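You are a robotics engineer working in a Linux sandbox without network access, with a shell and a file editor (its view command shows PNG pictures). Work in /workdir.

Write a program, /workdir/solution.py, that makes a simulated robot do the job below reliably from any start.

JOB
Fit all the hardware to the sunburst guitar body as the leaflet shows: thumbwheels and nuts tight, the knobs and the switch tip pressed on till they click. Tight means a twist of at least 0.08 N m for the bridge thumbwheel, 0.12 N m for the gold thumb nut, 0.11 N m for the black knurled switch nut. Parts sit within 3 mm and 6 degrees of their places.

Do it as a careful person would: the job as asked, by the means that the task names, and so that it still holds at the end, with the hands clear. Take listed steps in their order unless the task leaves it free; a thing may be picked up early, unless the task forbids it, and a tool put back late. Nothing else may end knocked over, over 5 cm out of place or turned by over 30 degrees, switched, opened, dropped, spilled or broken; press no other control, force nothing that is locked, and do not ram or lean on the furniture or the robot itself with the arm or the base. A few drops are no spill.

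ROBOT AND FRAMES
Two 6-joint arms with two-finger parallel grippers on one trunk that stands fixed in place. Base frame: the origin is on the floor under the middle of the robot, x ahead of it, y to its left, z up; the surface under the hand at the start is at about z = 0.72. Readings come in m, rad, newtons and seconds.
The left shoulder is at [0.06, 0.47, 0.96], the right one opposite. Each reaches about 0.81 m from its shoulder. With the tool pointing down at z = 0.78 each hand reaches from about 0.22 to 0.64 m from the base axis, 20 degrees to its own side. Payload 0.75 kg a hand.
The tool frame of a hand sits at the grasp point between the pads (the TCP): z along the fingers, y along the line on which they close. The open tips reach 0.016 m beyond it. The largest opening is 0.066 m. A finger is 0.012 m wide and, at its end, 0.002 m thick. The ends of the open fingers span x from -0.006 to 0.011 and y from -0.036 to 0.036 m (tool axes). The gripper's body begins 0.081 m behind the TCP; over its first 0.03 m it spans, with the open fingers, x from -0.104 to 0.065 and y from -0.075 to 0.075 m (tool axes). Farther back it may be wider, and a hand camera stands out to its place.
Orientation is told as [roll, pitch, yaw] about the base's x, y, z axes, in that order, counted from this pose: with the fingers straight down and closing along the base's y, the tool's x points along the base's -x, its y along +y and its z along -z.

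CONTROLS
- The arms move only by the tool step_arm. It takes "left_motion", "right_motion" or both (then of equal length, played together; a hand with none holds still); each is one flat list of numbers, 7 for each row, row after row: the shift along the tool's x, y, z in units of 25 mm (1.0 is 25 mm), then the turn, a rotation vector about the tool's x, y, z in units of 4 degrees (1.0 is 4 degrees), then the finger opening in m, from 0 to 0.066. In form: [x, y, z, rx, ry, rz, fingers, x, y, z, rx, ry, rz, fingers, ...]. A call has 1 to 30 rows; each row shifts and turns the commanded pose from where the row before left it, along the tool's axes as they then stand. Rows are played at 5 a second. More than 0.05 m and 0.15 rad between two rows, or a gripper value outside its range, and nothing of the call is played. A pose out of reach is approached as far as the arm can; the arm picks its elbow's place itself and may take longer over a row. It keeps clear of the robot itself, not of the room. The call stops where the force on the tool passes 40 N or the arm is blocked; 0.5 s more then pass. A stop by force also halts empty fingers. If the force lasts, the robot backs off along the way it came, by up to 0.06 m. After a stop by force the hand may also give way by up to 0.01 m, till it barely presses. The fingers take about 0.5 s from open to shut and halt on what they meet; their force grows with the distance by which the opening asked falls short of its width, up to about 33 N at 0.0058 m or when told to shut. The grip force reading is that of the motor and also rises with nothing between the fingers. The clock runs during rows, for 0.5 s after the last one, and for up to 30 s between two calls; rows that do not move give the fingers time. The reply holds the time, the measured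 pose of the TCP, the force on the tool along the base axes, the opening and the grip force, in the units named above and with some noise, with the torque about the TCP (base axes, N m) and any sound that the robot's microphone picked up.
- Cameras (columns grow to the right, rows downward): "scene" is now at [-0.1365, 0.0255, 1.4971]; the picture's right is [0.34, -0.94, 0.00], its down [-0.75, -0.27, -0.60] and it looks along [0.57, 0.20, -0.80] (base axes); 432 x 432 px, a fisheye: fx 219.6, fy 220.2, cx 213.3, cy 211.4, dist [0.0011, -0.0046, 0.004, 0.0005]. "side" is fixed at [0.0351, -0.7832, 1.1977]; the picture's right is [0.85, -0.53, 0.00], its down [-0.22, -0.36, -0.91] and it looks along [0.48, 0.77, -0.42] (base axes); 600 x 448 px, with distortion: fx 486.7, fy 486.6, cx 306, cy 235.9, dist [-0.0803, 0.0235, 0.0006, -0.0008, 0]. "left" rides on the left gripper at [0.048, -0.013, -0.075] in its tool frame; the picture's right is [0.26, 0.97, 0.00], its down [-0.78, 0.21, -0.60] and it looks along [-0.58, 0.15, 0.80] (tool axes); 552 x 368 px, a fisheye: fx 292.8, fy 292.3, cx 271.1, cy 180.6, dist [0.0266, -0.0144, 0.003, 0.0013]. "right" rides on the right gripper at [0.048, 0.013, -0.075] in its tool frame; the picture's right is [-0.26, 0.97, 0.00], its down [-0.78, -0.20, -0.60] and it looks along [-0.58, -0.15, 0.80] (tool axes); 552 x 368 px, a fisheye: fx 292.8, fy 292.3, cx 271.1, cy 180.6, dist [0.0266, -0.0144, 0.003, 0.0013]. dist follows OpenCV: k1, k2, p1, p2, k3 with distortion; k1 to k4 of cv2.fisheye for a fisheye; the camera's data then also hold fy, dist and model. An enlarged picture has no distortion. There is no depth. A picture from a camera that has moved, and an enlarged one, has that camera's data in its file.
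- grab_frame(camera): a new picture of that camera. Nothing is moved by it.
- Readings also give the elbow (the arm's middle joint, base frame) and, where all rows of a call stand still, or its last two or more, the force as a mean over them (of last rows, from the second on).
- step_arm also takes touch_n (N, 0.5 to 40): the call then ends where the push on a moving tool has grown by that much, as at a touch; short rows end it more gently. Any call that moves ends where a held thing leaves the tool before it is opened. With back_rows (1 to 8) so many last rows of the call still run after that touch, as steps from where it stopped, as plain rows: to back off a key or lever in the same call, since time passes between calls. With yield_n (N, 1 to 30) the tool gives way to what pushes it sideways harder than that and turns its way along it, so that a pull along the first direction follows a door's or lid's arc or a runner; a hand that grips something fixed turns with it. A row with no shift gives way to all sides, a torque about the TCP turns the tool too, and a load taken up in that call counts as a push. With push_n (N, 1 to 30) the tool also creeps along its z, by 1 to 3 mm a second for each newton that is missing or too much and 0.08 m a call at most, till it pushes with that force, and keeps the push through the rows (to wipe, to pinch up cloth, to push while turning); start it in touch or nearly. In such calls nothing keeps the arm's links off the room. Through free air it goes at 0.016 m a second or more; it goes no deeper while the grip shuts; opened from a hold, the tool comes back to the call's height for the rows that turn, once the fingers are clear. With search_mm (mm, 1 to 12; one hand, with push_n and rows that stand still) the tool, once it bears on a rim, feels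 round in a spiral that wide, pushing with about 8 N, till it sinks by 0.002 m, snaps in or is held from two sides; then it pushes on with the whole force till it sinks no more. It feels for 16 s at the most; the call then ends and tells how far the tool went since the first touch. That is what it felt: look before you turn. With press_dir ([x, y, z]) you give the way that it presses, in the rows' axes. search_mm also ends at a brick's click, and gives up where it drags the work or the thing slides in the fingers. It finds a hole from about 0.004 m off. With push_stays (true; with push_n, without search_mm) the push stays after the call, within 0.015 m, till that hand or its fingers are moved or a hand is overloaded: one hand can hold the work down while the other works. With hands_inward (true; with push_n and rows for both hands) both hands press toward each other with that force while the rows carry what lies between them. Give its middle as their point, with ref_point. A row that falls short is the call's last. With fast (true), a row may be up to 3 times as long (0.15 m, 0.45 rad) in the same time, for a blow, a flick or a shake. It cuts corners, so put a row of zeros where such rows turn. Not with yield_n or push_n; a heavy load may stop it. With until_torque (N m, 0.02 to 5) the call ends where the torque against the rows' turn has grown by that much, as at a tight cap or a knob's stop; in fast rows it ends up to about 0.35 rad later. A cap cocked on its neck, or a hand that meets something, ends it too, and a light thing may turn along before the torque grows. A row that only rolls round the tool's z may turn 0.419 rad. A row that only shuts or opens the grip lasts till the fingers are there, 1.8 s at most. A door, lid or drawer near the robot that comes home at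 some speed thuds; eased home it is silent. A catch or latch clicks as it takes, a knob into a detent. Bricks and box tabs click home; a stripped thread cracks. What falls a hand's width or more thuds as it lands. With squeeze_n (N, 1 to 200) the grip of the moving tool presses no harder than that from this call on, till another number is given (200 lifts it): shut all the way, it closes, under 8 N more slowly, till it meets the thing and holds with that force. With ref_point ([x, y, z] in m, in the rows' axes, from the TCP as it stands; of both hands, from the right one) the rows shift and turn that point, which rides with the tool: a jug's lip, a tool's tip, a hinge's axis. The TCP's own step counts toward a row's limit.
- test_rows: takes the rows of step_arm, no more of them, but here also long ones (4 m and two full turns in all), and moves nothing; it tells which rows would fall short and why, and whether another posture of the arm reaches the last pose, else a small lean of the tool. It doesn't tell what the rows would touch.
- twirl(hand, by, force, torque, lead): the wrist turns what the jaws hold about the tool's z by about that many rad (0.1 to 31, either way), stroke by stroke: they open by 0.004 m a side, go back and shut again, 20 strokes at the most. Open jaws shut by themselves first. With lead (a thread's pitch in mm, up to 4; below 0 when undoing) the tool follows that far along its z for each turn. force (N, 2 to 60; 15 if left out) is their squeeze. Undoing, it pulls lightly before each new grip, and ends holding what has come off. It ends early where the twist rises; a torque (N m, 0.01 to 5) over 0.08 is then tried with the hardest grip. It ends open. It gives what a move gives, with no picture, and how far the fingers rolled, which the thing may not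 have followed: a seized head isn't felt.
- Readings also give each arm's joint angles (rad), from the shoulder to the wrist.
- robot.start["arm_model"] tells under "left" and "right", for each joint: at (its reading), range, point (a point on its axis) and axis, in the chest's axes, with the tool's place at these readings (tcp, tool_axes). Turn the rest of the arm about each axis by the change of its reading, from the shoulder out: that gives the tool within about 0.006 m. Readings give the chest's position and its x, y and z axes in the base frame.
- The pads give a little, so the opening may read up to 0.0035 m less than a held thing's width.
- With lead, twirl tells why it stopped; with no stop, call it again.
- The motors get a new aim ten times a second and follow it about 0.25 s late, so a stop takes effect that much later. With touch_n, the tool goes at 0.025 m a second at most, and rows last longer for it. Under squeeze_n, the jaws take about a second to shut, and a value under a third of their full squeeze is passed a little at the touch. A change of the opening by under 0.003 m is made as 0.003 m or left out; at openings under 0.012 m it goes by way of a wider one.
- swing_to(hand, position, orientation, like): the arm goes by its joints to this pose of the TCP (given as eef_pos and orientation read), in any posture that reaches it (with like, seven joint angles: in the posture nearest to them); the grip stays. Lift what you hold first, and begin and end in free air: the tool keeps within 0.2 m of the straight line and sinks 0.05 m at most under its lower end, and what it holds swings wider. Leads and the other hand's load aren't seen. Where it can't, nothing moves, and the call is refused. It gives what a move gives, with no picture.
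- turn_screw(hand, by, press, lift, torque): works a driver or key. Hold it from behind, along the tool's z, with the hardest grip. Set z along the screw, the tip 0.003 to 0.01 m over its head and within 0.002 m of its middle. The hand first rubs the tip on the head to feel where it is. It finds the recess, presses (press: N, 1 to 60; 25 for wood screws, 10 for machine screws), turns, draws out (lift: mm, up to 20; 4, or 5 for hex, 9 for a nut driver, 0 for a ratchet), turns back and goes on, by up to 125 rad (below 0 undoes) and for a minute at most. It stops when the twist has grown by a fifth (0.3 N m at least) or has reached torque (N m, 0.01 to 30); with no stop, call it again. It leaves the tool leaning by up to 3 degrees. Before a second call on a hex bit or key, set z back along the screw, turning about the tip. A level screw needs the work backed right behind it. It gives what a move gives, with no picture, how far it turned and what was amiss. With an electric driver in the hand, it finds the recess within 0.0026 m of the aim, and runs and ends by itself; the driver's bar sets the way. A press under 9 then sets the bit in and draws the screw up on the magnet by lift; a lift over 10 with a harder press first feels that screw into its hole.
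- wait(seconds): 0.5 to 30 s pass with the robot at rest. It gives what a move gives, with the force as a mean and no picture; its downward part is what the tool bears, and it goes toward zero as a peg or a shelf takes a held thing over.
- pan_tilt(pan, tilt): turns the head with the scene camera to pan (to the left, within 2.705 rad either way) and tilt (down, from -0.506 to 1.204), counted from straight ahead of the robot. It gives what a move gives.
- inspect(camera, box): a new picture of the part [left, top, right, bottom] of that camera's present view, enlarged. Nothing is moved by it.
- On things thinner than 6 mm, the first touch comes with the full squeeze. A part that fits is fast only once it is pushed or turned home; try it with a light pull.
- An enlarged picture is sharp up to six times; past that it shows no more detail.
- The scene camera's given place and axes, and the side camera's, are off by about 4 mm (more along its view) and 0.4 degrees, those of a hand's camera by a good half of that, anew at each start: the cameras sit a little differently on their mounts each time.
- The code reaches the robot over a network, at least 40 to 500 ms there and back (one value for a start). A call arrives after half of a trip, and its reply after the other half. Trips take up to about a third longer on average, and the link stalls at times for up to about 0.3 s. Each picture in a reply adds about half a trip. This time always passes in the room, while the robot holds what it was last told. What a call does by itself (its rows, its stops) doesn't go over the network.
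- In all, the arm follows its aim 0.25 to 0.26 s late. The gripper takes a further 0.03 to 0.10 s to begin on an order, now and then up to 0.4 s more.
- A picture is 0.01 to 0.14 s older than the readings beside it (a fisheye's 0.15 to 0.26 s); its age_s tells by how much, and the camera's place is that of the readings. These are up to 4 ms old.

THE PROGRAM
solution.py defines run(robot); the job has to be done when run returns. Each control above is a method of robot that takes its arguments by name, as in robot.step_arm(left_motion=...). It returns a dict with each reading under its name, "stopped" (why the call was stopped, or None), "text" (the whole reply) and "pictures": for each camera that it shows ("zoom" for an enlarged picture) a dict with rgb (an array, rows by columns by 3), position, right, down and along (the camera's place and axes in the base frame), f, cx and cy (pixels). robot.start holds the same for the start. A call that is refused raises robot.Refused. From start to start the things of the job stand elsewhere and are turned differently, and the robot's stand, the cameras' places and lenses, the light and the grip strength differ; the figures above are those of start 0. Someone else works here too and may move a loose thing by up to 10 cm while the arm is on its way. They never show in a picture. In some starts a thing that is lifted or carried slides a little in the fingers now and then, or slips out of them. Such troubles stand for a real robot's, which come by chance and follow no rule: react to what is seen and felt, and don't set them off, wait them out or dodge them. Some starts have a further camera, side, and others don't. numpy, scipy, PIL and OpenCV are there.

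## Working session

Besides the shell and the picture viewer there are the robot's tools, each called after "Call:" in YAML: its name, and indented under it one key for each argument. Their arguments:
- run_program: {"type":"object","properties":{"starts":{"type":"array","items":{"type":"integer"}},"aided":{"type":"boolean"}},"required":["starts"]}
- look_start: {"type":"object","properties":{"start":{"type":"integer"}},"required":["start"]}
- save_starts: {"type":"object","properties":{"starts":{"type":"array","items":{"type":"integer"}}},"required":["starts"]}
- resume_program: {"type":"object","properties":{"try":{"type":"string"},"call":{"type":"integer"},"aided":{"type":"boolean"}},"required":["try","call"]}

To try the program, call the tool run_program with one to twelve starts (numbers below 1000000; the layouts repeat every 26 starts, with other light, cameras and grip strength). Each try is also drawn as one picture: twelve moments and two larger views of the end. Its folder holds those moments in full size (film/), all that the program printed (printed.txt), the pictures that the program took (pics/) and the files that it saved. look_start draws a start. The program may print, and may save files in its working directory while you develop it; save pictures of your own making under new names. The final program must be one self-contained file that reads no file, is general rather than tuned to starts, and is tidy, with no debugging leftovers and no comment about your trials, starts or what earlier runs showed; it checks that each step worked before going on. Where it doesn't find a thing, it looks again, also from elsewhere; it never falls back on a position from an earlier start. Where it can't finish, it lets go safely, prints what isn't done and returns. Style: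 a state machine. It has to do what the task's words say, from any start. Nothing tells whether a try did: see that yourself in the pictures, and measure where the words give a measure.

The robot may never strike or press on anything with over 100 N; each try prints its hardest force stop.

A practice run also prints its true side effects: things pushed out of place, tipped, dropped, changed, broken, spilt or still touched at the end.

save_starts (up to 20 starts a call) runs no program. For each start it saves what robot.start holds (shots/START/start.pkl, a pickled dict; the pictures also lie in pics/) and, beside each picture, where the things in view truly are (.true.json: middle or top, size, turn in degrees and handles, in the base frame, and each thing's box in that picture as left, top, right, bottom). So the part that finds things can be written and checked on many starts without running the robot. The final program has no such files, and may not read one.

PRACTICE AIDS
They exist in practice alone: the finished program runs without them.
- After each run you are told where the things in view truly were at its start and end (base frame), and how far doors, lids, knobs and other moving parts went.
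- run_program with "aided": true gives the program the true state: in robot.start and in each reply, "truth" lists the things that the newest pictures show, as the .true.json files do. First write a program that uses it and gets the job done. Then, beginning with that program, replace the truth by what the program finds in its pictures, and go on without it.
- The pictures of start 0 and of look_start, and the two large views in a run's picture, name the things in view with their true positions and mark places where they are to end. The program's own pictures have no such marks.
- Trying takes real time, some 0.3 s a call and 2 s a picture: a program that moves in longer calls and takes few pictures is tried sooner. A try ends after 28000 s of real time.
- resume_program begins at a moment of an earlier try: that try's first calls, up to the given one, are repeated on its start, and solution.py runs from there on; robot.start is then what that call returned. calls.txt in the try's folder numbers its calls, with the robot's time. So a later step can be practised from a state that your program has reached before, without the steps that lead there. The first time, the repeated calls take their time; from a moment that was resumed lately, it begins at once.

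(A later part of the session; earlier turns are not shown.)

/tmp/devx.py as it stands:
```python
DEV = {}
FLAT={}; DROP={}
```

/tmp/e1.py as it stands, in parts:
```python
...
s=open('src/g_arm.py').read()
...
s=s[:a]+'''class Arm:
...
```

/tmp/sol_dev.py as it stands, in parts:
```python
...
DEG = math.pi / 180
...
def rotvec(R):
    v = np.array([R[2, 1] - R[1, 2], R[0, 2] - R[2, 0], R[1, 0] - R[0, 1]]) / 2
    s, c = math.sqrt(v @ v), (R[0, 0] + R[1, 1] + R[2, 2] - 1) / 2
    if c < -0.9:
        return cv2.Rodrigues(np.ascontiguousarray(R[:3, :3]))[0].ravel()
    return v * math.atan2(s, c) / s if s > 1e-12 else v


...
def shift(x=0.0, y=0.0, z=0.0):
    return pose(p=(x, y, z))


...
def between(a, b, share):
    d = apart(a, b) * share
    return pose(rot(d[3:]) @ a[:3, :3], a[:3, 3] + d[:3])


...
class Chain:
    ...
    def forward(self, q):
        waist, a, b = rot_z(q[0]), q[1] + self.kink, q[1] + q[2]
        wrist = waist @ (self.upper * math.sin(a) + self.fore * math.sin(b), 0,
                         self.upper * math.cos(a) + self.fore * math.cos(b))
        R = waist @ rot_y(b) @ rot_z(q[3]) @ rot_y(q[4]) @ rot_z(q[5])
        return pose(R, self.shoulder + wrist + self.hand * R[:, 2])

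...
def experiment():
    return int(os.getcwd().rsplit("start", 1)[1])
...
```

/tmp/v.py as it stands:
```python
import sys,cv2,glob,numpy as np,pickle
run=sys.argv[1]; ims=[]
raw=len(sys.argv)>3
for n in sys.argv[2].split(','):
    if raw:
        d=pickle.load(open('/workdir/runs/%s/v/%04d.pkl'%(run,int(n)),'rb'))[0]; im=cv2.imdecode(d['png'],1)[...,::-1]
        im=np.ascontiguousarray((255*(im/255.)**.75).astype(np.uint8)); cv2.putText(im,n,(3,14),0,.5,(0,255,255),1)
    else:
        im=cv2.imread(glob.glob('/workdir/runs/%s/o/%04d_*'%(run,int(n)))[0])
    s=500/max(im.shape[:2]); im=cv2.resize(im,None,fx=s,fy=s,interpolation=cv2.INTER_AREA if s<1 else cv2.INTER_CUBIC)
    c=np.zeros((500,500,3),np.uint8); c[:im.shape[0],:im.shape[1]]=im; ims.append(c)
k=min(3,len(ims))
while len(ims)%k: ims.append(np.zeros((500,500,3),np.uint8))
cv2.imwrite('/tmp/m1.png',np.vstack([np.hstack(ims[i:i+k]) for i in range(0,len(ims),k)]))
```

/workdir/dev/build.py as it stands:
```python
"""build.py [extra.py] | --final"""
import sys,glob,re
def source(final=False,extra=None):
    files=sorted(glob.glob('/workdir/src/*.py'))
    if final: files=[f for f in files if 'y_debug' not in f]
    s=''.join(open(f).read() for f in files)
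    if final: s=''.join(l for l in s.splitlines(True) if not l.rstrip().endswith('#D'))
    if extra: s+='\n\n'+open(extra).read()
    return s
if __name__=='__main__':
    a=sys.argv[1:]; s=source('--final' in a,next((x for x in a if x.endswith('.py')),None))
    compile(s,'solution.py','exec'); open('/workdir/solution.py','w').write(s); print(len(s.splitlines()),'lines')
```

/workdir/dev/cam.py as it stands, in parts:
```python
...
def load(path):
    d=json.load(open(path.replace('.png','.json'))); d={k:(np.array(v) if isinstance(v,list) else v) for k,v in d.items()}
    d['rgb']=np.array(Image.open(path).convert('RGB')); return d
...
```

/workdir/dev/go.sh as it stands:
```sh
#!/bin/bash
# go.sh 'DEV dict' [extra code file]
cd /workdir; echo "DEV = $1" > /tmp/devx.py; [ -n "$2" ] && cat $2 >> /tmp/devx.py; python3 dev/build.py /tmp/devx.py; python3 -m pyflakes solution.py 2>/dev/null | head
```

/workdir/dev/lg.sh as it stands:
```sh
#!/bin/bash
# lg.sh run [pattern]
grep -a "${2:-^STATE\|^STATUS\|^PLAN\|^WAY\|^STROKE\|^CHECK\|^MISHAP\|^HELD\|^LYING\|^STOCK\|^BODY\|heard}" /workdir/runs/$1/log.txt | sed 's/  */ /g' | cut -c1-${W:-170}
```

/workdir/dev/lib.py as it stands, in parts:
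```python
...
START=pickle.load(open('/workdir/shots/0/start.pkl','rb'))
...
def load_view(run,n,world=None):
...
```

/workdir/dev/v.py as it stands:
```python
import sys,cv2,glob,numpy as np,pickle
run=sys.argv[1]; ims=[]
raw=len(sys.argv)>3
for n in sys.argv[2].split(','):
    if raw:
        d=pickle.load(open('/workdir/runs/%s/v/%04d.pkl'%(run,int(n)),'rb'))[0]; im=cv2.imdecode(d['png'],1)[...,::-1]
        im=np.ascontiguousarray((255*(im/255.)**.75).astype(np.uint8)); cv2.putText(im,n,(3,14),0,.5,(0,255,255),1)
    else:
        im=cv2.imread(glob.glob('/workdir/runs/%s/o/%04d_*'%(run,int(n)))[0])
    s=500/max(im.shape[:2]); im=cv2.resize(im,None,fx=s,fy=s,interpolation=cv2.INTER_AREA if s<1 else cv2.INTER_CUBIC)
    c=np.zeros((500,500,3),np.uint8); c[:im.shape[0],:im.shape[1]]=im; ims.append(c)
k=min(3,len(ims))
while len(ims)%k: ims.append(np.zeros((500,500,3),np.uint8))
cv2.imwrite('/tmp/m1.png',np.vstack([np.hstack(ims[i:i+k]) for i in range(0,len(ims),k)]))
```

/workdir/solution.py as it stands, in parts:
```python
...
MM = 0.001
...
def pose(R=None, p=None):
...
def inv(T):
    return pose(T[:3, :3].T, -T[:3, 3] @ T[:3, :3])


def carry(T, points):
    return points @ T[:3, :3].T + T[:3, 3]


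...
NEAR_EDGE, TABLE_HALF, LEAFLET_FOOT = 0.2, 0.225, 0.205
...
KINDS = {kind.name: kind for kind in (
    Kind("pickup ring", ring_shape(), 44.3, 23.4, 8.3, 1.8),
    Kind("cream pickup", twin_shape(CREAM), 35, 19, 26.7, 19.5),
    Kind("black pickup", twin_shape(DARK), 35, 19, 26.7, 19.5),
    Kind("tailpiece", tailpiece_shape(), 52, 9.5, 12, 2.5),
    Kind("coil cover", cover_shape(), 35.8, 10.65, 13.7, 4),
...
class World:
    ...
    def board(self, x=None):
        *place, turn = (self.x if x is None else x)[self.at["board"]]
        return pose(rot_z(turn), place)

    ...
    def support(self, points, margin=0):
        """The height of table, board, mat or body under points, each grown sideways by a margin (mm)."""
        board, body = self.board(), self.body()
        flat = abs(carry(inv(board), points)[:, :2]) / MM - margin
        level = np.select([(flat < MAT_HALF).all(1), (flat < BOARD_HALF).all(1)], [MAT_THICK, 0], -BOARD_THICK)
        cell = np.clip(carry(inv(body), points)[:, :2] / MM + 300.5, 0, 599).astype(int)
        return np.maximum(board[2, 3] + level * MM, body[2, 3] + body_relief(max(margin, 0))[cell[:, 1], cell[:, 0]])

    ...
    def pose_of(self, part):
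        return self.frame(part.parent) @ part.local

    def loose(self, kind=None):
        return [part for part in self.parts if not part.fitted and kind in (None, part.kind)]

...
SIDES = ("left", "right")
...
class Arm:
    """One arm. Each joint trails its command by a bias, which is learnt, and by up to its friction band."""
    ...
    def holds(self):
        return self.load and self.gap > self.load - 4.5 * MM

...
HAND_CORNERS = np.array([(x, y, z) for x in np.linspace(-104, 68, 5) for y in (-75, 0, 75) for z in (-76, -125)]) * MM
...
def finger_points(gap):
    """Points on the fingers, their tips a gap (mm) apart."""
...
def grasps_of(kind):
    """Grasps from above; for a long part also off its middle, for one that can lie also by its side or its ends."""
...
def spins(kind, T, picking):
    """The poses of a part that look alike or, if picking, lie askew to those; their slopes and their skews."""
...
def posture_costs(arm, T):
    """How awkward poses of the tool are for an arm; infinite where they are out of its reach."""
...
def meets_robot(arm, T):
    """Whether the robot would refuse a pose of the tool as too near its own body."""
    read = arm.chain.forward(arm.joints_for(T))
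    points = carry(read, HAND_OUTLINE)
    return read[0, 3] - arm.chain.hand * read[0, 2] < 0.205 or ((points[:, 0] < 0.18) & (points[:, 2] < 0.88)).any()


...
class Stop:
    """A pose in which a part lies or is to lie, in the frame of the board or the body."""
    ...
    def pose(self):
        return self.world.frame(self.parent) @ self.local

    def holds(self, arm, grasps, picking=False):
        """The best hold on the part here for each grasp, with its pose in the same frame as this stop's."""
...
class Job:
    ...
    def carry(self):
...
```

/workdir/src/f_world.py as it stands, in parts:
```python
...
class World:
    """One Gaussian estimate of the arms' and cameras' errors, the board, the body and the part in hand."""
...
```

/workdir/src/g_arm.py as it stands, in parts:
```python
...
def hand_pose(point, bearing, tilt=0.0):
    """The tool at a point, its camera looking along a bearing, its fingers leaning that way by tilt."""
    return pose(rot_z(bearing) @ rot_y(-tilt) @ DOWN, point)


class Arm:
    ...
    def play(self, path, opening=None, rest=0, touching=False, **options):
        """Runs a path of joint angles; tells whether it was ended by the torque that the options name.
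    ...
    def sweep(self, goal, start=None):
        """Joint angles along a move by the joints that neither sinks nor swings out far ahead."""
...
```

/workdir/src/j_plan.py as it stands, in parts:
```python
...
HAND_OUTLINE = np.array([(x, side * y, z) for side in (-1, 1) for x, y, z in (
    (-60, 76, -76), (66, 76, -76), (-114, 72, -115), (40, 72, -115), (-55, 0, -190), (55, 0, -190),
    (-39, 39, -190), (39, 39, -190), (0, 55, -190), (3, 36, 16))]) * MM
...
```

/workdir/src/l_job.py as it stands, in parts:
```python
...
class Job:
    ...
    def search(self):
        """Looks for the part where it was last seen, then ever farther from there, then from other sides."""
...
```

```bash
cd /workdir && ls dev; grep -l test_rows dev/* runs/*/solution.py 2>/dev/null | head; cat > dev/st.py <<'EOF'
exec(open('/workdir/dev/lib.py').read())
class FakeRobot:
    start=START
def state(run,n):
    v,w=load_view(run,n); j=dict(w.joints); x=w.x.copy(); cov=w.cov.copy()
    arms=[Arm(FakeRobot,w,s) for s in SIDES]; w.x,w.cov=x,cov
    for a in arms: a.joints=w.joints[a.side]=j[a.side]
    return w,arms
def why(w,arms,part):
    stop=Stop(w,part,part.parent,part.local); poses,slopes,skews=spins(part.kind,stop.pose(),True); G=grasps_of(part.kind)
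    import collections; C=collections.Counter()
    for arm in arms:
        costs=posture_costs(arm,poses@np.array([g.tool for g in G])[:,None])
        for g,row in zip(G,costs):
            for i in np.flatnonzero(row<np.inf):
                T=poses[i]@g.tool; gap=g.width+7*MM
                f=carry(T,finger_points(round(gap/MM))); pts=np.vstack([f,carry(T,HAND_CORNERS)]); x,_,z=carry(inv(w.board()),pts).T
                C[arm.side,'sunk' if (pts[:,2]-w.support(pts,-2)).min()<-1.5*MM else '', 'leaf' if (x-.4*z).max()>LEAFLET_FOOT else '','robot' if T[0,3]<.42 and meets_robot(arm,T) else '']+=1
    return C
EOF
cat > /tmp/t1.py <<'EOF'
exec(open('/workdir/dev/st.py').read())
np.set_printoptions(precision=3)
for run,n,name in (('028_start17',599,'washer'),('028_start25',216,'thumb nut'),('028_start15',131,'tailpiece')):
    w,arms=state(run,n); p=w.loose(KINDS[name])[0]; print(run,w.pose_of(p)[:3,3],w.pose_of(p)[:3,2],why(w,arms,p), w.board()[:3,3])
    st=Stop(w,p,p.parent,p.local); print([min(h.cost for h in st.holds(a,grasps_of(p.kind),True)) for a in arms])
EOF
python3 /tmp/t1.py
```

```text
ba0.py
base0.py
build.py
cam.py
det.py
dete.py
exp.py
exp2.py
exp3.py
exp4.py
go.sh
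hits.py
hooks.py
j1.py
j2.py
j3.py
j4.py
kfit.py
kin.py
lag.py
lg.sh
lib.py
mk.sh
mont.py
mstat.py
plan.py
sel.pkl
shapefit.py
sub.py
sum.py
tips.py
v.py
v0.py
x4.py
runs/017_start0/solution.py
runs/017_start1/solution.py
runs/017_start10/solution.py
runs/017_start12/solution.py
runs/017_start13/solution.py
runs/017_start2/solution.py
runs/017_start3/solution.py
runs/017_start4/solution.py
runs/017_start6/solution.py
runs/017_start7/solution.pyTraceback (most recent call last):
  File "/tmp/t1.py", line 4, in <module>
    w,arms=state(run,n); p=w.loose(KINDS[name])[0]; print(run,w.pose_of(p)[:3,3],w.pose_of(p)[:3,2],why(w,arms,p), w.board()[:3,3])
                           ~~~~~~~~~~~~~~~~~~~~^^^
IndexError: list index out of range
```

```bash
cd /workdir && cat >> dev/st.py <<'EOF'
def first_with(run,n,name):
    for k in range(n,n+12):
        w,arms=state(run,k)
        if w.loose(KINDS[name]): return w,arms,w.loose(KINDS[name])[-1]
EOF
cat > /tmp/t1.py <<'EOF'
exec(open('/workdir/dev/st.py').read())
np.set_printoptions(precision=3)
for run,n,name in (('028_start17',599,'washer'),('028_start25',207,'thumb nut'),('028_start15',126,'tailpiece')):
    for k in range(n,n+400):
        w,arms=state(run,k); L=w.loose(KINDS[name])
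        if L and L[-1].parent not in SIDES: break
    p=L[-1]; print(run,k,w.pose_of(p)[:3,3],w.pose_of(p)[:3,2],why(w,arms,p), w.board()[:3,3])
    st=Stop(w,p,p.parent,p.local); print([min(h.cost for h in st.holds(a,grasps_of(p.kind),True)) for a in arms])
EOF
python3 /tmp/t1.py; grep -n -B3 -A25 test_rows runs/017_start0/solution.py | tail -70; head -c 1500 runs/017_start0/printed.txt
```

```text
028_start17 659 [ 0.66  -0.018  0.774] [-0.012 -0.018  1.   ] Counter() [0.583 0.024 0.729]
[inf, inf]
028_start25 207 [ 0.221 -0.335  0.726] [-0.011 -1.     0.008] Counter({('right', '', '', 'robot'): 37, ('right', 'sunk', '', 'robot'): 23}) [0.377 0.122 0.727]
[inf, inf]
028_start15 126 [ 0.707 -0.305  0.729] [0.008 0.005 1.   ] Counter() [0.576 0.02  0.728]
[inf, inf]
1667-                A=hand_pose((.38,y,z),b,t); B=shift(-.28)@A; cmd=a.chain.forward(a.aim+a.lag); rows=[]
1668-                for P in (A,B):
1669-                    st=inv(cmd)@P; cmd=P; rows+=[*(st[:3,3]/.025),*(rotvec(st)/(4*DEG)),gap]
1670:                try: r=robot.test_rows(**{s+'_motion':[float(q) for q in rows]})['text']
1671-                except robot.Refused as e: r='REFUSED '+str(e)
1672-                out.append((s,y,z,b,t,gap,r))
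1673-            pickle.dump(out,open(s+'.pkl','wb'))
1674-        travel(a,park_pose(a))
1675-    for own in (1,-1):
1676-        p=carry(world.board(),np.array([-.03,own*.36,0])); world.take_in(head.turn_to(p))
1677-        v=head.picture(p+np.array([(i*.19,j*.13,0) for i in (-1,1) for j in (-1,1)])); trace('TAG',v.number,'head',p*1e3); world.take_in(v)
```

```bash
cd /workdir && python3 dev/v.py 028_start17 576,580,582,586,588,592; W=230 dev/lg.sh 028_start17 '^R t\|^STATUS\|^STATE\|^pict' | awk '/STATE INSERT washer/{f=1} f&&n++<34'
```

```text
STATE INSERT washer tries 1 real 8386 cpu 419 pic 576
R t 2968 rows 27 miss [-0.7 0.7 1.4 10.8 7. -8.7] F [-7.9 -5. 2.4] Mz 0.02 gap 32 grip 25.8 
R t 2970 rows 2 miss [ 0.8 0.7 3.6 9.6 -8.8 3.1] F [-3.8 -1.7 2.4] Mz 0.00 gap 32 grip 25.5 
picture 577 right 293 
picture 578 right 730 
STATUS xyz [ 1.1 1.1 32.3] axis [-0.4 -0.4] yaw 30.3 q 0.793
R t 2972 rows 1 miss [-1.8 -0.9 -3.9 -4.3 12.5 2.8] F [-3.5 -2.2 2.1] Mz -0.05 gap 32 grip 25.6 
R t 2973 rows 1 miss [ 0.1 -0.3 -0.6 0.3 -5.4 -1.2] F [ 5.1 3.7 -4.2] Mz 0.02 gap 32 grip 25.1 
R t 2975 rows 4 miss [-0.6 -0.7 -0.3 2.5 1.1 -4.7] F [-9. -5.7 3.7] Mz 0.03 gap 32 grip 26 
picture 579 right 293 
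picture 580 right 945 
STATUS xyz [-0.7 -0.9 14.6] axis [-0. -0.2] yaw 29.8 q 0.783
R t 2978 rows 2 miss [-0.8 -0.1 -0.1 -4.4 1.9 4.5] F [-7.8 -4.7 2.6] Mz 0.03 gap 32 grip 25.5 
R t 2980 rows 6 touch [ 0.6 0.3 0.3 -2. 0.8 2.2] F [-10.3 -7.1 4.6] Mz 0.01 gap 32 grip 25.9 
picture 581 right 293 
picture 582 right 1000 
STATUS xyz [0.4 0.3 6.3] axis [0.6 0.9] yaw 30.2 q 0.75
R t 2984 rows 4 touch [ 0.2 0.6 0.9 -2.7 2.8 5.1] F [ 4.9 4.2 -2.9] Mz 0.02 gap 32 grip 26 
picture 583 right 293 
picture 584 right 1009 
STATUS xyz [0.4 0.4 5.8] axis [0.2 0.3] yaw 30.3 q 0.709
R t 2986 rows 1 touch [ 0.4 0.4 2. -1.8 3.6 2. ] F [ 4.9 2.9 -3.8] Mz -0.01 gap 32 grip 25.4 
picture 585 right 293 
picture 586 right 1000 
STATUS xyz [0.4 0.5 6.2] axis [0.1 0.1] yaw 30.1 q 0.785
R t 2989 rows 2 touch [ 1.6 0.5 3. -1.5 -10.6 6.4] F [-1.3 -0.5 1.9] Mz -0.06 gap 10.9 grip 26.1 stopped in row 3 (right hand): the held thing left the tool; the commanded pose is now the measured one 
STATE RECOVER washer tries 2 real 8494 cpu 420 pic 586
R t 2991 rows 0 touch F [-3.8 -1.4 2.1] Mz 0.01 gap 39.8 grip 0.1 
R t 2993 rows 5 miss [ 5. -1.3 7.4 7.8 -8.6 -14.3] F [ 7.3 4.3 -4.2] Mz -0.04 gap 39.8 grip 0.1 
R t 2995 rows 7 miss [ 3.6 -2.9 5.5 5.5 -8.7 -1.7] F [ 3.1 1.4 -4.3] Mz -0.01 gap 66 grip 0.1 
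R t 2996 rows 1 miss [ 0.1 0.7 -1.8 3.4 -1.4 1.7] F [-2.6 -1.4 1.1] Mz 0.01 gap 66 grip 0.1 
STATE CHECK washer tries 2 real 8510 cpu 420 pic 586
picture 587 right 293 
picture 588 right 1313 
```

View /tmp/m1.png

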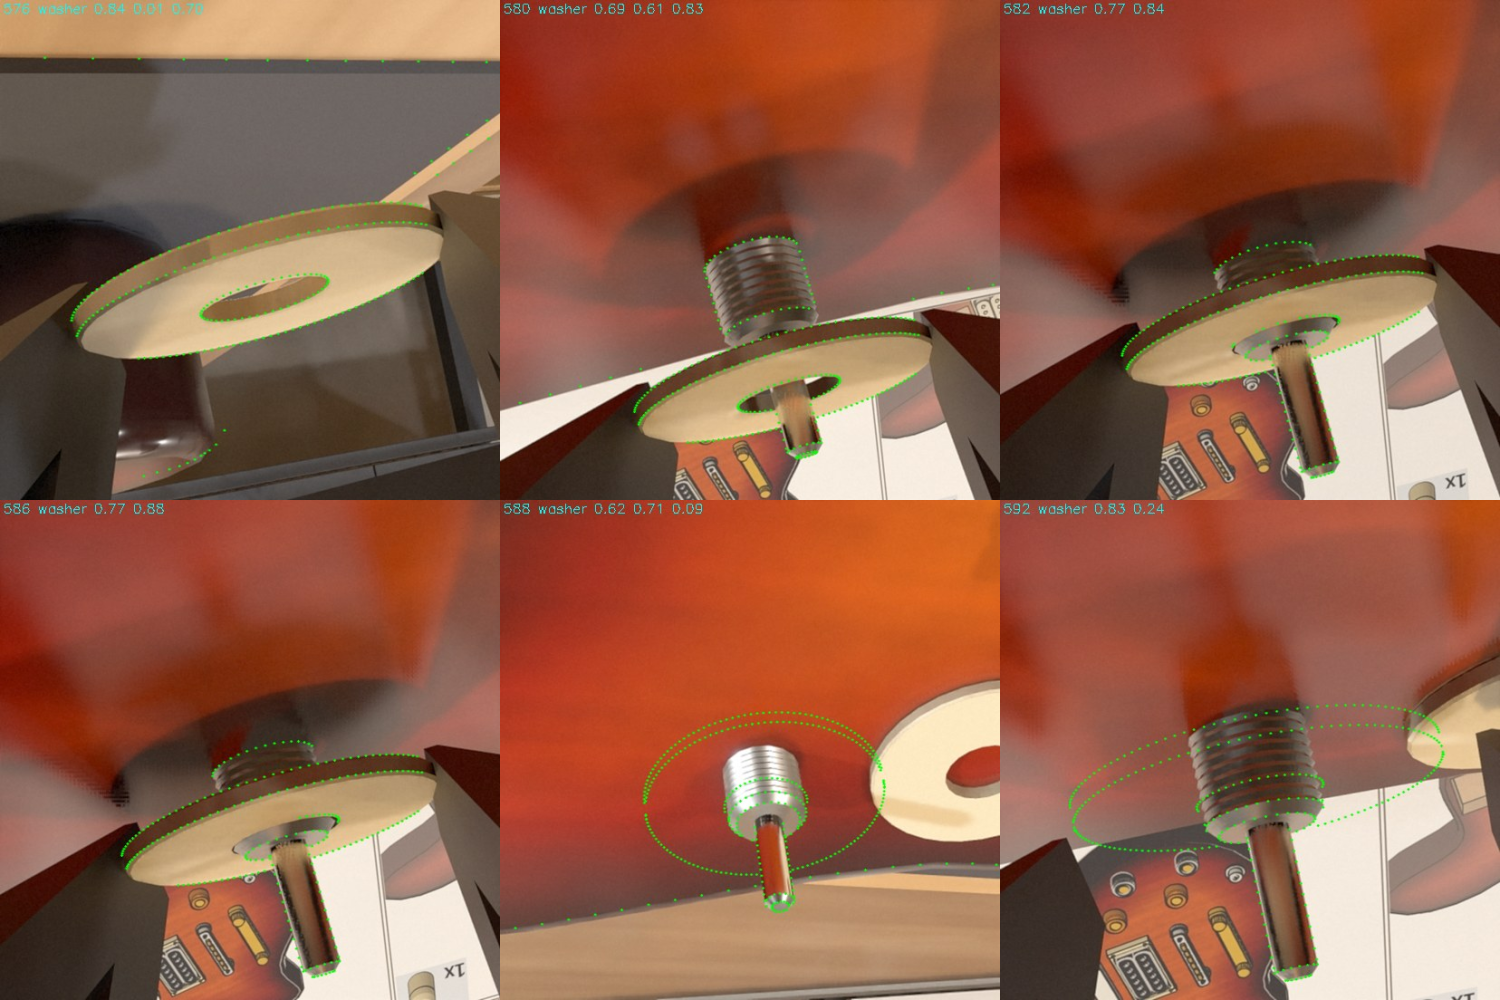

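```bash
cd /workdir && sed -n 1660,1667p runs/017_start0/solution.py; ls runs/017_start0; python3 - <<'EOF'
import pickle,collections,re
out=pickle.load(open('/workdir/runs/017_start0/right.pkl','rb'))
print(len(out), sorted({o[1] for o in out}), sorted({o[2] for o in out}), sorted({round(o[3],2) for o in out}), sorted({round(o[4],2) for o in out}), {o[5] for o in out})
for o in out[:3]+out[100:103]: print(o)
EOF
```

```text
            a.play(a.sweep(viewpoint2(a,p,.34)),rest=1)
            world.take_in(a.picture())
            v=a.picture(zoom_box(world,s,a.tool()@world.lens(s),[p],220)); trace('TAG',v.number,'tile',p*1e3); world.take_in(v)
        if n in (2,7) :
            a.play(a.sweep(hand_pose((.42,own*.35,.9),0)),rest=1); rng=np.random.default_rng(n+own); out=[]
            for k in range(120):
                y=own*rng.uniform(.1,.6); z=rng.choice([.735,.75,.78,.85]); b=rng.uniform(-math.pi,math.pi)*.85; t=rng.choice([0,0,15,30,-15,-30])*DEG; gap=float(rng.choice([.02,.05]))
                A=hand_pose((.38,y,z),b,t); B=shift(-.28)@A; cmd=a.chain.forward(a.aim+a.lag); rows=[]
calls.txt
film
film.png
log.txt
o
pics
printed.txt
solution.py
vTraceback (most recent call last):
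  File "<stdin>", line 2, in <module>
FileNotFoundError: [Errno 2] No such file or directory: '/workdir/runs/017_start0/right.pkl'
```

View /workdir/runs/028_start25/film.png

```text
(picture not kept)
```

```bash
cd /workdir && python3 - <<'EOF'
import pickle,collections,re,numpy as np
out=pickle.load(open('/workdir/runs/017_start2/right.pkl','rb'))+pickle.load(open('/workdir/runs/017_start7/right.pkl','rb'))
print(len(out))
for o in out[:3]: print(o)
EOF
```

```text
240
('right', -0.35591081235012834, np.float64(0.85), -1.9004394291019275, np.float64(-0.5235987755982988), 0.05, "right hand would fall short: row 2 (row 2: the arm would meet the robot's body; short by 0.126 m and 0.0 rad; no clear posture reaches the last pose from here)")
('right', -0.2559157260052427, np.float64(0.85), -0.4094910098750775, np.float64(0.0), 0.05, "right hand would fall short: row 2 (row 2: the arm would meet the robot's body; short by 0.095 m and 0.0 rad; no clear posture reaches the last pose from here)")
('right', -0.30459956818458067, np.float64(0.78), -2.5231685924547405, np.float64(0.5235987755982988), 0.05, 'right hand would fall short: row 2 (row 2: joint 6 at its end (1 is at the shoulder); short by 0.258 m and 0.017 rad; no clear posture reaches the last pose from here)')
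```

```bash
cd /workdir && cat > /tmp/x2.py <<'EOF'
def run(robot):
    world = World(robot.start); n = experiment(); s = "right"; a = Arm(robot, world, s); own = -1
    a.play(a.sweep(hand_pose((.40, own * .3, .9), 0)), rest=1); rng = np.random.default_rng(n); out = []
    while len(out) < 130:
        y = own * rng.uniform(.12, .55); z = rng.choice([.735, .74, .75]); b = rng.uniform(-math.pi, math.pi); t = rng.uniform(-45, 52) * DEG; gap = float(rng.choice([.022, .034]))
        A = hand_pose((.32, y, z), b, t); B = shift(-.19) @ A
        if not np.isfinite(posture_costs(a, np.array([between(A, B, k) for k in (0, .3, .6, .75)]))).all() or meets_robot(a, A): continue
        cmd = a.chain.forward(a.command); rows = []
        for P in (A, B):
            st = inv(cmd) @ P; cmd = P; rows += [*(st[:3, 3] / .025), *(rotvec(st) / (4 * DEG)), gap]
        try: r = robot.test_rows(**{s + '_motion': [float(q) for q in rows]})['text']
        except robot.Refused as e: r = 'REFUSED ' + str(e)
        out.append((A, B, y, z, b, t, gap, r))
    pickle.dump(out, open('right.pkl', 'wb'))
EOF
dev/go.sh '{}' /tmp/x2.py
```

```text
2713 lines
```

Call:
run_program:
  starts: [25,23,21,24]
  aided: true

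```text
start 25: the program ran to its end; ended at 25 s after 131 calls; force stops 0; side effects: none; picture: runs/029_start25/film.png
truly, at the start (base frame, m): cream twin-coil pickup middle [0.49, 0.435, 0.742], turned -90.0 degrees; pickup ring middle [0.49, 0.518, 0.733], turned -90.0 degrees; black twin-coil pickup middle [0.407, 0.461, 0.742], turned -90.0 degrees; pickup ring middle [0.375, 0.518, 0.733], turned -90.0 degrees; narrow copper coil middle [0.331, 0.442, 0.742], turned -146.0 degrees; white coil cover middle [0.243, 0.487, 0.736], turned 53.0 degrees; six-saddle bridge middle [0.473, -0.173, 0.736], turned -87.0 degrees; gold tailpiece middle [0.51, -0.262, 0.735], turned 132.0 degrees; cream switch washer middle [0.285, -0.155, 0.738], turned -90.0 degrees; barrel jack middle [0.42, -0.288, 0.743], turned 11.0 degrees; bridge thumbwheel middle [0.301, -0.188, 0.732], turned 158.0 degrees; gold thumb nut middle [0.38, -0.26, 0.735], turned -67.0 degrees; bridge thumbwheel middle [0.397, -0.18, 0.732], turned -135.0 degrees; gold thumb nut middle [0.218, -0.342, 0.727], turned 176.0 degrees; amber speed knob middle [0.235, -0.155, 0.736], turned -90.0 degrees; amber speed knob middle [0.187, -0.204, 0.727], turned 122.0 degrees
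truly, at the end (base frame, m): cream twin-coil pickup middle [0.49, 0.435, 0.742], turned -90.0 degrees; pickup ring middle [0.49, 0.518, 0.733], turned -90.0 degrees; black twin-coil pickup middle [0.407, 0.461, 0.742], turned -90.0 degrees; pickup ring middle [0.375, 0.518, 0.733], turned -90.0 degrees; narrow copper coil middle [0.331, 0.442, 0.742], turned -146.0 degrees; white coil cover middle [0.243, 0.487, 0.736], turned 53.0 degrees; six-saddle bridge middle [0.473, -0.173, 0.736], turned -87.0 degrees; gold tailpiece middle [0.51, -0.262, 0.735], turned 132.0 degrees; cream switch washer middle [0.285, -0.155, 0.738], turned -90.0 degrees; barrel jack middle [0.42, -0.288, 0.743], turned 11.0 degrees; bridge thumbwheel middle [0.301, -0.188, 0.732], turned 158.0 degrees; gold thumb nut middle [0.38, -0.26, 0.735], turned -67.0 degrees; bridge thumbwheel middle [0.397, -0.18, 0.732], turned -135.0 degrees; gold thumb nut middle [0.218, -0.342, 0.727], turned 176.0 degrees; amber speed knob middle [0.235, -0.155, 0.736], turned -90.0 degrees; black speed knob middle [0.235, -0.203, 0.736], turned -90.0 degrees

start 23: the program ran to its end; ended at 11 s after 131 calls; force stops 0; side effects: none; picture: runs/029_start23/film.png
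truly, at the start (base frame, m): cream twin-coil pickup middle [0.565, 0.409, 0.742], turned -170.0 degrees; pickup ring middle [0.59, 0.518, 0.733], turned -90.0 degrees; black twin-coil pickup middle [0.406, 0.418, 0.742], turned 150.0 degrees; pickup ring middle [0.475, 0.518, 0.733], turned -90.0 degrees; narrow copper coil middle [0.317, 0.415, 0.742], turned -135.0 degrees; white coil cover middle [0.396, 0.526, 0.736], turned 179.0 degrees; six-saddle bridge middle [0.57, -0.19, 0.736], turned -90.0 degrees; gold tailpiece middle [0.57, -0.265, 0.735], turned -90.0 degrees; cream switch washer middle [0.385, -0.155, 0.738], turned -90.0 degrees; barrel jack middle [0.479, -0.299, 0.743], turned 65.0 degrees; bridge thumbwheel middle [0.391, -0.197, 0.732], turned 73.0 degrees; gold thumb nut middle [0.486, -0.155, 0.735], turned 77.0 degrees; bridge thumbwheel middle [0.423, -0.261, 0.732], turned -63.0 degrees; gold thumb nut middle [0.557, -0.32, 0.735], turned -80.0 degrees; amber speed knob middle [0.335, -0.155, 0.736], turned -90.0 degrees; amber speed knob middle [0.308, -0.199, 0.736], turned 3.0 degrees
truly, at the end (base frame, m): cream twin-coil pickup middle [0.565, 0.409, 0.742], turned -170.0 degrees; pickup ring middle [0.59, 0.518, 0.733], turned -90.0 degrees; black twin-coil pickup middle [0.406, 0.418, 0.742], turned 150.0 degrees; pickup ring middle [0.475, 0.518, 0.733], turned -90.0 degrees; narrow copper coil middle [0.317, 0.415, 0.742], turned -135.0 degrees; white coil cover middle [0.396, 0.526, 0.736], turned 179.0 degrees; six-saddle bridge middle [0.57, -0.19, 0.736], turned -90.0 degrees; gold tailpiece middle [0.57, -0.265, 0.735], turned -90.0 degrees; cream switch washer middle [0.385, -0.155, 0.738], turned -90.0 degrees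; barrel jack middle [0.479, -0.299, 0.743], turned 65.0 degrees; bridge thumbwheel middle [0.391, -0.197, 0.732], turned 73.0 degrees; gold thumb nut middle [0.486, -0.155, 0.735], turned 77.0 degrees; bridge thumbwheel middle [0.423, -0.261, 0.732], turned -63.0 degrees; gold thumb nut middle [0.557, -0.32, 0.735], turned -80.0 degrees; amber speed knob middle [0.335, -0.155, 0.736], turned -90.0 degrees; amber speed knob middle [0.308, -0.199, 0.736], turned 3.0 degrees

start 21: the program ran to its end; ended at 59 s after 131 calls; force stops 0; side effects: none; picture: runs/029_start21/film.png
truly, at the start (base frame, m): cream twin-coil pickup middle [0.572, 0.337, 0.742], turned 26.0 degrees; pickup ring middle [0.59, 0.418, 0.733], turned -90.0 degrees; black twin-coil pickup middle [0.475, 0.335, 0.742], turned -90.0 degrees; pickup ring middle [0.475, 0.418, 0.733], turned -90.0 degrees; narrow copper coil middle [0.376, 0.301, 0.742], turned -2.0 degrees; white coil cover middle [0.317, 0.376, 0.736], turned 51.0 degrees; six-saddle bridge middle [0.574, -0.309, 0.736], turned 94.0 degrees; gold tailpiece middle [0.57, -0.365, 0.735], turned -90.0 degrees; cream switch washer middle [0.385, -0.255, 0.738], turned -90.0 degrees; barrel jack middle [0.385, -0.399, 0.743], turned -90.0 degrees; bridge thumbwheel middle [0.483, -0.261, 0.732], turned 92.0 degrees; gold thumb nut middle [0.29, -0.249, 0.726], turned -119.0 degrees; bridge thumbwheel middle [0.292, -0.306, 0.729], turned -97.0 degrees; gold thumb nut middle [0.571, -0.418, 0.735], turned 9.0 degrees; amber speed knob middle [0.588, -0.252, 0.736], turned -141.0 degrees; amber speed knob middle [0.291, -0.352, 0.732], turned 43.0 degrees
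truly, at the end (base frame, m): cream twin-coil pickup middle [0.572, 0.337, 0.742], turned 26.0 degrees; pickup ring middle [0.59, 0.418, 0.733], turned -90.0 degrees; black twin-coil pickup middle [0.475, 0.335, 0.742], turned -90.0 degrees; pickup ring middle [0.475, 0.418, 0.733], turned -90.0 degrees; narrow copper coil middle [0.376, 0.301, 0.742], turned -2.0 degrees; white coil cover middle [0.317, 0.376, 0.736], turned 51.0 degrees; six-saddle bridge middle [0.574, -0.309, 0.736], turned 94.0 degrees; gold tailpiece middle [0.57, -0.365, 0.735], turned -90.0 degrees; cream switch washer middle [0.385, -0.255, 0.738], turned -90.0 degrees; barrel jack middle [0.385, -0.399, 0.743], turned -90.0 degrees; bridge thumbwheel middle [0.483, -0.261, 0.732], turned 92.0 degrees; gold thumb nut middle [0.29, -0.249, 0.726], turned -119.0 degrees; bridge thumbwheel middle [0.292, -0.306, 0.729], turned -97.0 degrees; gold thumb nut middle [0.571, -0.418, 0.735], turned 9.0 degrees; amber speed knob middle [0.588, -0.252, 0.736], turned -141.0 degrees; amber speed knob middle [0.291, -0.352, 0.732], turned 43.0 degrees

start 24: the program ran to its end; ended at 9 s after 131 calls; force stops 0; side effects: none; picture: runs/029_start24/film.png
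truly, at the start (base frame, m): cream twin-coil pickup middle [0.515, 0.326, 0.742], turned 30.0 degrees; pickup ring middle [0.54, 0.418, 0.733], turned -90.0 degrees; black twin-coil pickup middle [0.425, 0.335, 0.742], turned -90.0 degrees; pickup ring middle [0.425, 0.418, 0.733], turned -90.0 degrees; narrow copper coil middle [0.259, 0.332, 0.742], turned 112.0 degrees; white coil cover middle [0.33, 0.434, 0.736], turned -108.0 degrees; six-saddle bridge middle [0.518, -0.275, 0.736], turned -111.0 degrees; gold tailpiece middle [0.568, -0.378, 0.735], turned -81.0 degrees; cream switch washer middle [0.335, -0.255, 0.738], turned -90.0 degrees; barrel jack middle [0.447, -0.425, 0.743], turned -81.0 degrees; bridge thumbwheel middle [0.231, -0.282, 0.723], turned 41.0 degrees; gold thumb nut middle [0.409, -0.246, 0.735], turned 30.0 degrees; bridge thumbwheel middle [0.292, -0.287, 0.732], turned -107.0 degrees; gold thumb nut middle [0.437, -0.38, 0.735], turned 34.0 degrees; amber speed knob middle [0.231, -0.348, 0.727], turned -93.0 degrees; amber speed knob middle [0.285, -0.351, 0.736], turned -90.0 degrees
truly, at the end (base frame, m): cream twin-coil pickup middle [0.515, 0.326, 0.742], turned 30.0 degrees; pickup ring middle [0.54, 0.418, 0.733], turned -90.0 degrees; black twin-coil pickup middle [0.425, 0.335, 0.742], turned -90.0 degrees; pickup ring middle [0.425, 0.418, 0.733], turned -90.0 degrees; narrow copper coil middle [0.259, 0.332, 0.742], turned 112.0 degrees; white coil cover middle [0.33, 0.434, 0.736], turned -108.0 degrees; six-saddle bridge middle [0.518, -0.275, 0.736], turned -111.0 degrees; gold tailpiece middle [0.568, -0.378, 0.735], turned -81.0 degrees; cream switch washer middle [0.335, -0.255, 0.738], turned -90.0 degrees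; barrel jack middle [0.447, -0.425, 0.743], turned -81.0 degrees; bridge thumbwheel middle [0.231, -0.282, 0.723], turned 41.0 degrees; gold thumb nut middle [0.409, -0.246, 0.735], turned 30.0 degrees; bridge thumbwheel middle [0.292, -0.287, 0.732], turned -107.0 degrees; gold thumb nut middle [0.437, -0.38, 0.735], turned 34.0 degrees; amber speed knob middle [0.231, -0.348, 0.727], turned -93.0 degrees; amber speed knob middle [0.285, -0.351, 0.736], turned -90.0 degrees
```

```bash
cd /workdir; cat > /tmp/t2.py <<'EOF'
exec(open('/workdir/dev/st.py').read())
import re,collections
np.set_printoptions(precision=3)
out=sum([pickle.load(open(f,'rb')) for f in glob.glob('/workdir/runs/029_*/right.pkl')],[])
print(collections.Counter(re.sub(r'[\d.]+','#',o[-1])[:110] for o in out).most_common(8))
w=World(START); ch=w.chain['right']; D=[]
for A,B,y,z,b,t,gap,r in out:
    m=re.search(r"row 2 \(row 2: the arm would meet the robot's body; short by ([\d.]+) m",r)
    if m: T=shift(float(m.group(1)))@B
    elif 'short' not in r: T=B
    else: continue
    pts=carry(T,HAND_OUTLINE); low=pts[pts[:,2]<.88]
    D.append((T[0,3],y,z,b/DEG,t/DEG,gap,T[0,3]-ch.hand*T[0,2],T[2,3]-ch.hand*T[2,2],low[:,0].min(),bool(m),T))
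D.sort(key=lambda d:d[0])
for d in D[:70:2]+D[70::14]: print(' '.join('%7.3f'%v for v in d[:-1]))
pickle.dump(D,open('/tmp/near.pkl','wb'))
EOF
python3 /tmp/t2.py
```

```text
[("right hand would fall short: row # (row #: the arm would meet the robot's body; short by # m and # rad; no cle", 490), ('right hand would fall short: row #, # (row #: joint # at its end (# is at the shoulder); short by # m and # ra', 30)]
  0.169  -0.131   0.735 177.896  48.796   0.022   0.319   0.867   0.158   1.000
  0.171  -0.168   0.735 176.343  44.627   0.034   0.311   0.877   0.160   1.000
  0.177  -0.160   0.750 179.883  42.415   0.022   0.312   0.897   0.168   1.000
  0.177  -0.168   0.750 178.394  48.145   0.022   0.326   0.883   0.166   1.000
  0.179  -0.342   0.750   0.710 -40.450   0.022   0.309   0.902   0.166   1.000
  0.180  -0.135   0.750 172.730  46.131   0.034   0.323   0.888   0.166   1.000
  0.181  -0.297   0.750   0.037 -27.454   0.022   0.273   0.927   0.157   1.000
  0.181  -0.293   0.735 174.853  29.729   0.034   0.280   0.908   0.160   1.000
  0.182  -0.225   0.735 -16.560 -44.217   0.022   0.316   0.878   0.159   1.000
  0.182  -0.456   0.735 -15.517 -40.690   0.034   0.307   0.886   0.160   1.000
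  0.182  -0.252   0.740 163.263  50.371   0.022   0.329   0.867   0.162   1.000
  0.182  -0.240   0.735  10.926 -37.875   0.022   0.302   0.893   0.162   1.000
  0.182  -0.512   0.740   3.426 -35.791   0.034   0.299   0.902   0.168   1.000
  0.182  -0.275   0.750  -1.093 -23.696   0.022   0.262   0.933   0.151   1.000
  0.183  -0.140   0.750 168.730  41.245   0.022   0.312   0.900   0.168   1.000
  0.184  -0.134   0.750  -1.657 -26.792   0.022   0.274   0.928   0.157   1.000
  0.185  -0.141   0.750   1.170 -24.180   0.022   0.267   0.932   0.154   1.000
  0.185  -0.310   0.735 -21.491 -44.974   0.034   0.316   0.876   0.159   1.000
  0.186  -0.323   0.740  15.604 -42.756   0.022   0.317   0.887   0.164   1.000
  0.186  -0.273   0.735 176.344  19.833   0.022   0.254   0.923   0.151   1.000
  0.187  -0.183   0.750  -4.420 -29.995   0.022   0.287   0.923   0.162   1.000
  0.188  -0.139   0.735 162.667  39.988   0.022   0.311   0.888   0.168   1.000
  0.188  -0.153   0.750   9.259 -30.881   0.022   0.289   0.921   0.158   1.000
  0.189  -0.223   0.740 159.137  47.260   0.022   0.326   0.876   0.167   1.000
  0.190  -0.407   0.740  13.661 -33.136   0.022   0.296   0.907   0.159   1.000
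  0.191  -0.335   0.740  -2.860 -28.831   0.034   0.287   0.915   0.166   1.000
  0.191  -0.485   0.735  19.864 -35.869   0.034   0.301   0.897   0.157   1.000
  0.191  -0.206   0.735 154.098  48.455   0.022   0.325   0.867   0.166   1.000
  0.191  -0.253   0.735 157.875  45.842   0.034   0.324   0.874   0.169   1.000
  0.191  -0.532   0.735  10.954 -30.183   0.034   0.290   0.908   0.158   1.000
  0.192  -0.121   0.750 176.253  12.948   0.022   0.237   0.945   0.146   1.000
  0.192  -0.157   0.735 162.304  33.628   0.034   0.297   0.901   0.161   1.000
  0.192  -0.276   0.750  20.360 -43.438   0.034   0.321   0.895   0.167   1.000
  0.193  -0.378   0.740  20.698 -37.029   0.022   0.306   0.899   0.160   1.000
  0.193  -0.345   0.750  15.686 -29.502   0.034   0.288   0.924   0.153   1.000
  0.193  -0.281   0.750 -18.126 -37.255   0.034   0.308   0.909   0.163   1.000
  0.198  -0.524   0.750   3.285 -23.913   0.034   0.279   0.933   0.164   1.000
  0.199  -0.229   0.750  21.561 -25.813   0.022   0.280   0.930   0.147   1.000
  0.203  -0.247   0.735 150.840  29.962   0.034   0.290   0.908   0.154   1.000
  0.206  -0.364   0.735  37.260 -40.137   0.022   0.308   0.888   0.159   1.000
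  0.209  -0.346   0.735  37.393 -34.353   0.034   0.299   0.900   0.154   1.000
  0.213  -0.543   0.750  47.234 -42.567   0.034   0.305   0.897   0.159   1.000
  0.215  -0.120   0.735 135.843  30.147   0.022   0.287   0.908   0.152   1.000
  0.218  -0.313   0.750 145.943  16.815   0.034   0.266   0.941   0.146   1.000
  0.221  -0.206   0.740 156.151   2.698   0.034   0.230   0.939   0.093   1.000
  0.224  -0.222   0.735  57.202 -34.852   0.022   0.286   0.899   0.154   1.000
  0.228  -0.215   0.750 -59.701 -33.244   0.034   0.283   0.917   0.156   1.000
  0.231  -0.227   0.735 132.853  11.938   0.022   0.259   0.930   0.119   1.000
  0.234  -0.231   0.740  16.822  -5.507   0.022   0.252   0.939   0.156   1.000
  0.238  -0.150   0.735  23.016  -1.318   0.034   0.242   0.935   0.149   1.000
  0.241  -0.413   0.735  78.465 -36.189   0.022   0.265   0.896   0.165   1.000
  0.243  -0.283   0.750  77.861 -28.782   0.034   0.263   0.925   0.164   1.000
  0.246  -0.324   0.750  81.155 -30.347   0.022   0.262   0.922   0.168   1.000
  0.248  -0.267   0.750 -44.059   8.718   0.022   0.226   0.947   0.140   1.000
  0.250  -0.189   0.740  88.327  -1.414   0.022   0.250   0.940   0.172   1.000
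  0.251  -0.230   0.735 -23.471  17.775   0.022   0.195   0.925   0.142   1.000
  0.253  -0.216   0.750 -87.198  29.557   0.034   0.248   0.924   0.172   1.000
  0.255  -0.303   0.735  93.138 -37.649   0.022   0.248   0.893   0.174   1.000
  0.256  -0.188   0.750 -70.546   7.582   0.034   0.247   0.948   0.159   1.000
  0.258  -0.376   0.735  96.548 -44.366   0.022   0.242   0.878   0.168   1.000
  0.261  -0.530   0.740 -98.854 -37.185   0.034   0.242   0.899   0.165   1.000
  0.265  -0.213   0.735 -15.715  28.096   0.022   0.174   0.911   0.132   1.000
  0.268  -0.163   0.735  15.360  27.281   0.022   0.180   0.913   0.137   1.000
  0.271  -0.334   0.740 -47.997  28.748   0.022   0.207   0.915   0.151   1.000
  0.273  -0.178   0.750 -63.976  35.229   0.034   0.222   0.913   0.162   1.000
```

```bash
cd /workdir && cat > /tmp/t3.py <<'EOF'
exec(open('/workdir/dev/st.py').read())
from scipy.optimize import least_squares
np.set_printoptions(precision=3)
D=[d for d in pickle.load(open('/tmp/near.pkl','rb')) if d[9]]; Ts=np.array([d[-1] for d in D]); gaps=np.array([d[5] for d in D])
def outline_pts(p):
    # sections: z, xlow, xhigh, y
    S=[(16,p[2],p[3],None),(p[4],p[5],p[6],p[7]),(p[8],p[9],p[10],p[11]),(p[12],p[13],p[14],p[15]),(p[16],p[17],p[18],p[19]),(-190,p[20],p[21],p[22])]
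    return S
def limit(p,T,gap):
    S=outline_pts(p); zs=np.array([s[0] for s in S]); P=[]
    for a,b in zip(S,S[1:]):
        for k in np.linspace(0,1,7):
            ya=gap*500+p[23] if a[3] is None else a[3]
            z,lo,hi,y=(np.array([a[0],a[1],a[2],ya])*(1-k)+k*np.array(b))
            P+=[(x,s*y,z) for x in np.linspace(lo,hi,5) for s in (-1,1)]+[(x,s*y,z) for x in (lo,hi) for s in (-.5,0,.5)]
    return np.array(P)*MM
def res(p):
    out=np.zeros(len(D))
    for g in (.022,.034):
        P=limit(p,None,g); m=abs(gaps-g)<1e-6; W=P@Ts[m][:,:3,:3].transpose(0,2,1)+Ts[m][:,None,:3,3]
        dx,dz=W[...,0]/MM-p[0],W[...,2]/MM-p[1]
        out[m]=np.where((dx>0)&(dz>0),np.hypot(dx,dz),np.maximum(dx,dz)).min(1)
    return out
p0=np.array([160,835,-2,8,-42,-23,30,42,-70,-30,40,50,-76,-60,66,76,-115,-114,40,72,-45,45,45,2.])
r=res(p0); print(np.percentile(r,[0,5,25,50,75,95,100]))
f=least_squares(lambda p:np.r_[res(p),(p-p0)*.05],p0,loss='soft_l1',diff_step=None,x_scale=5,max_nfev=60); r=res(f.x)
print(f.x.round(1)); print(np.percentile(r,[0,5,25,50,75,95,100]))
for i in np.argsort(-abs(r))[:14]: print(' '.join('%7.3f'%v for v in D[i][:8]),'%.1f'%r[i])
near=Ts[:,0,3]<.215; print(np.percentile(r[near],[0,5,25,50,75,95,100]))
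EOF
time python3 /tmp/t3.py
```

```text
[-29.438 -15.835  -5.531   1.4     6.755  12.844  16.891]
[ 158.8  826.1    4.7   -9.2  -71.4  -23.    80.9   11.   -37.5  -37.8   36.9   70.7  -87.7  -24.4   25.8   91.8 -100.5 -147.5   72.    -8.    10.7   15.4  125.7   25.9]
[-9.255 -3.166 -1.08  -0.022  1.068  3.181  8.513]
  0.169  -0.131   0.735 177.896  48.796   0.022   0.319   0.867 -9.3
  0.197  -0.410   0.750 -24.979 -44.733   0.022   0.324   0.892 8.5
  0.171  -0.168   0.735 176.343  44.627   0.034   0.311   0.877 -8.3
  0.197  -0.128   0.750  22.736 -41.481   0.022   0.319   0.900 8.3
  0.266  -0.211   0.735 -26.639  31.453   0.022   0.173   0.905 -7.6
  0.251  -0.149   0.750  32.507  12.197   0.022   0.215   0.945 6.8
  0.182  -0.275   0.750  -1.093 -23.696   0.022   0.262   0.933 -6.8
  0.198  -0.470   0.750 -27.053 -43.854   0.022   0.321   0.894 6.5
  0.232  -0.234   0.750 -29.835   3.843   0.022   0.220   0.949 -6.5
  0.169  -0.455   0.735  -2.317 -44.741   0.022   0.309   0.877 -5.9
  0.193  -0.281   0.750 -18.126 -37.255   0.034   0.308   0.909 5.9
  0.179  -0.342   0.750   0.710 -40.450   0.022   0.309   0.902 5.7
  0.209  -0.289   0.735 -23.631 -16.532   0.034   0.261   0.926 -5.7
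  0.205  -0.360   0.735 -17.722 -18.117   0.022   0.264   0.925 -5.7
[-9.255 -4.354 -1.638 -0.136  1.056  3.42   8.513]
real	0m9.236s
user	0m7.255s
sys	0m1.880s
```

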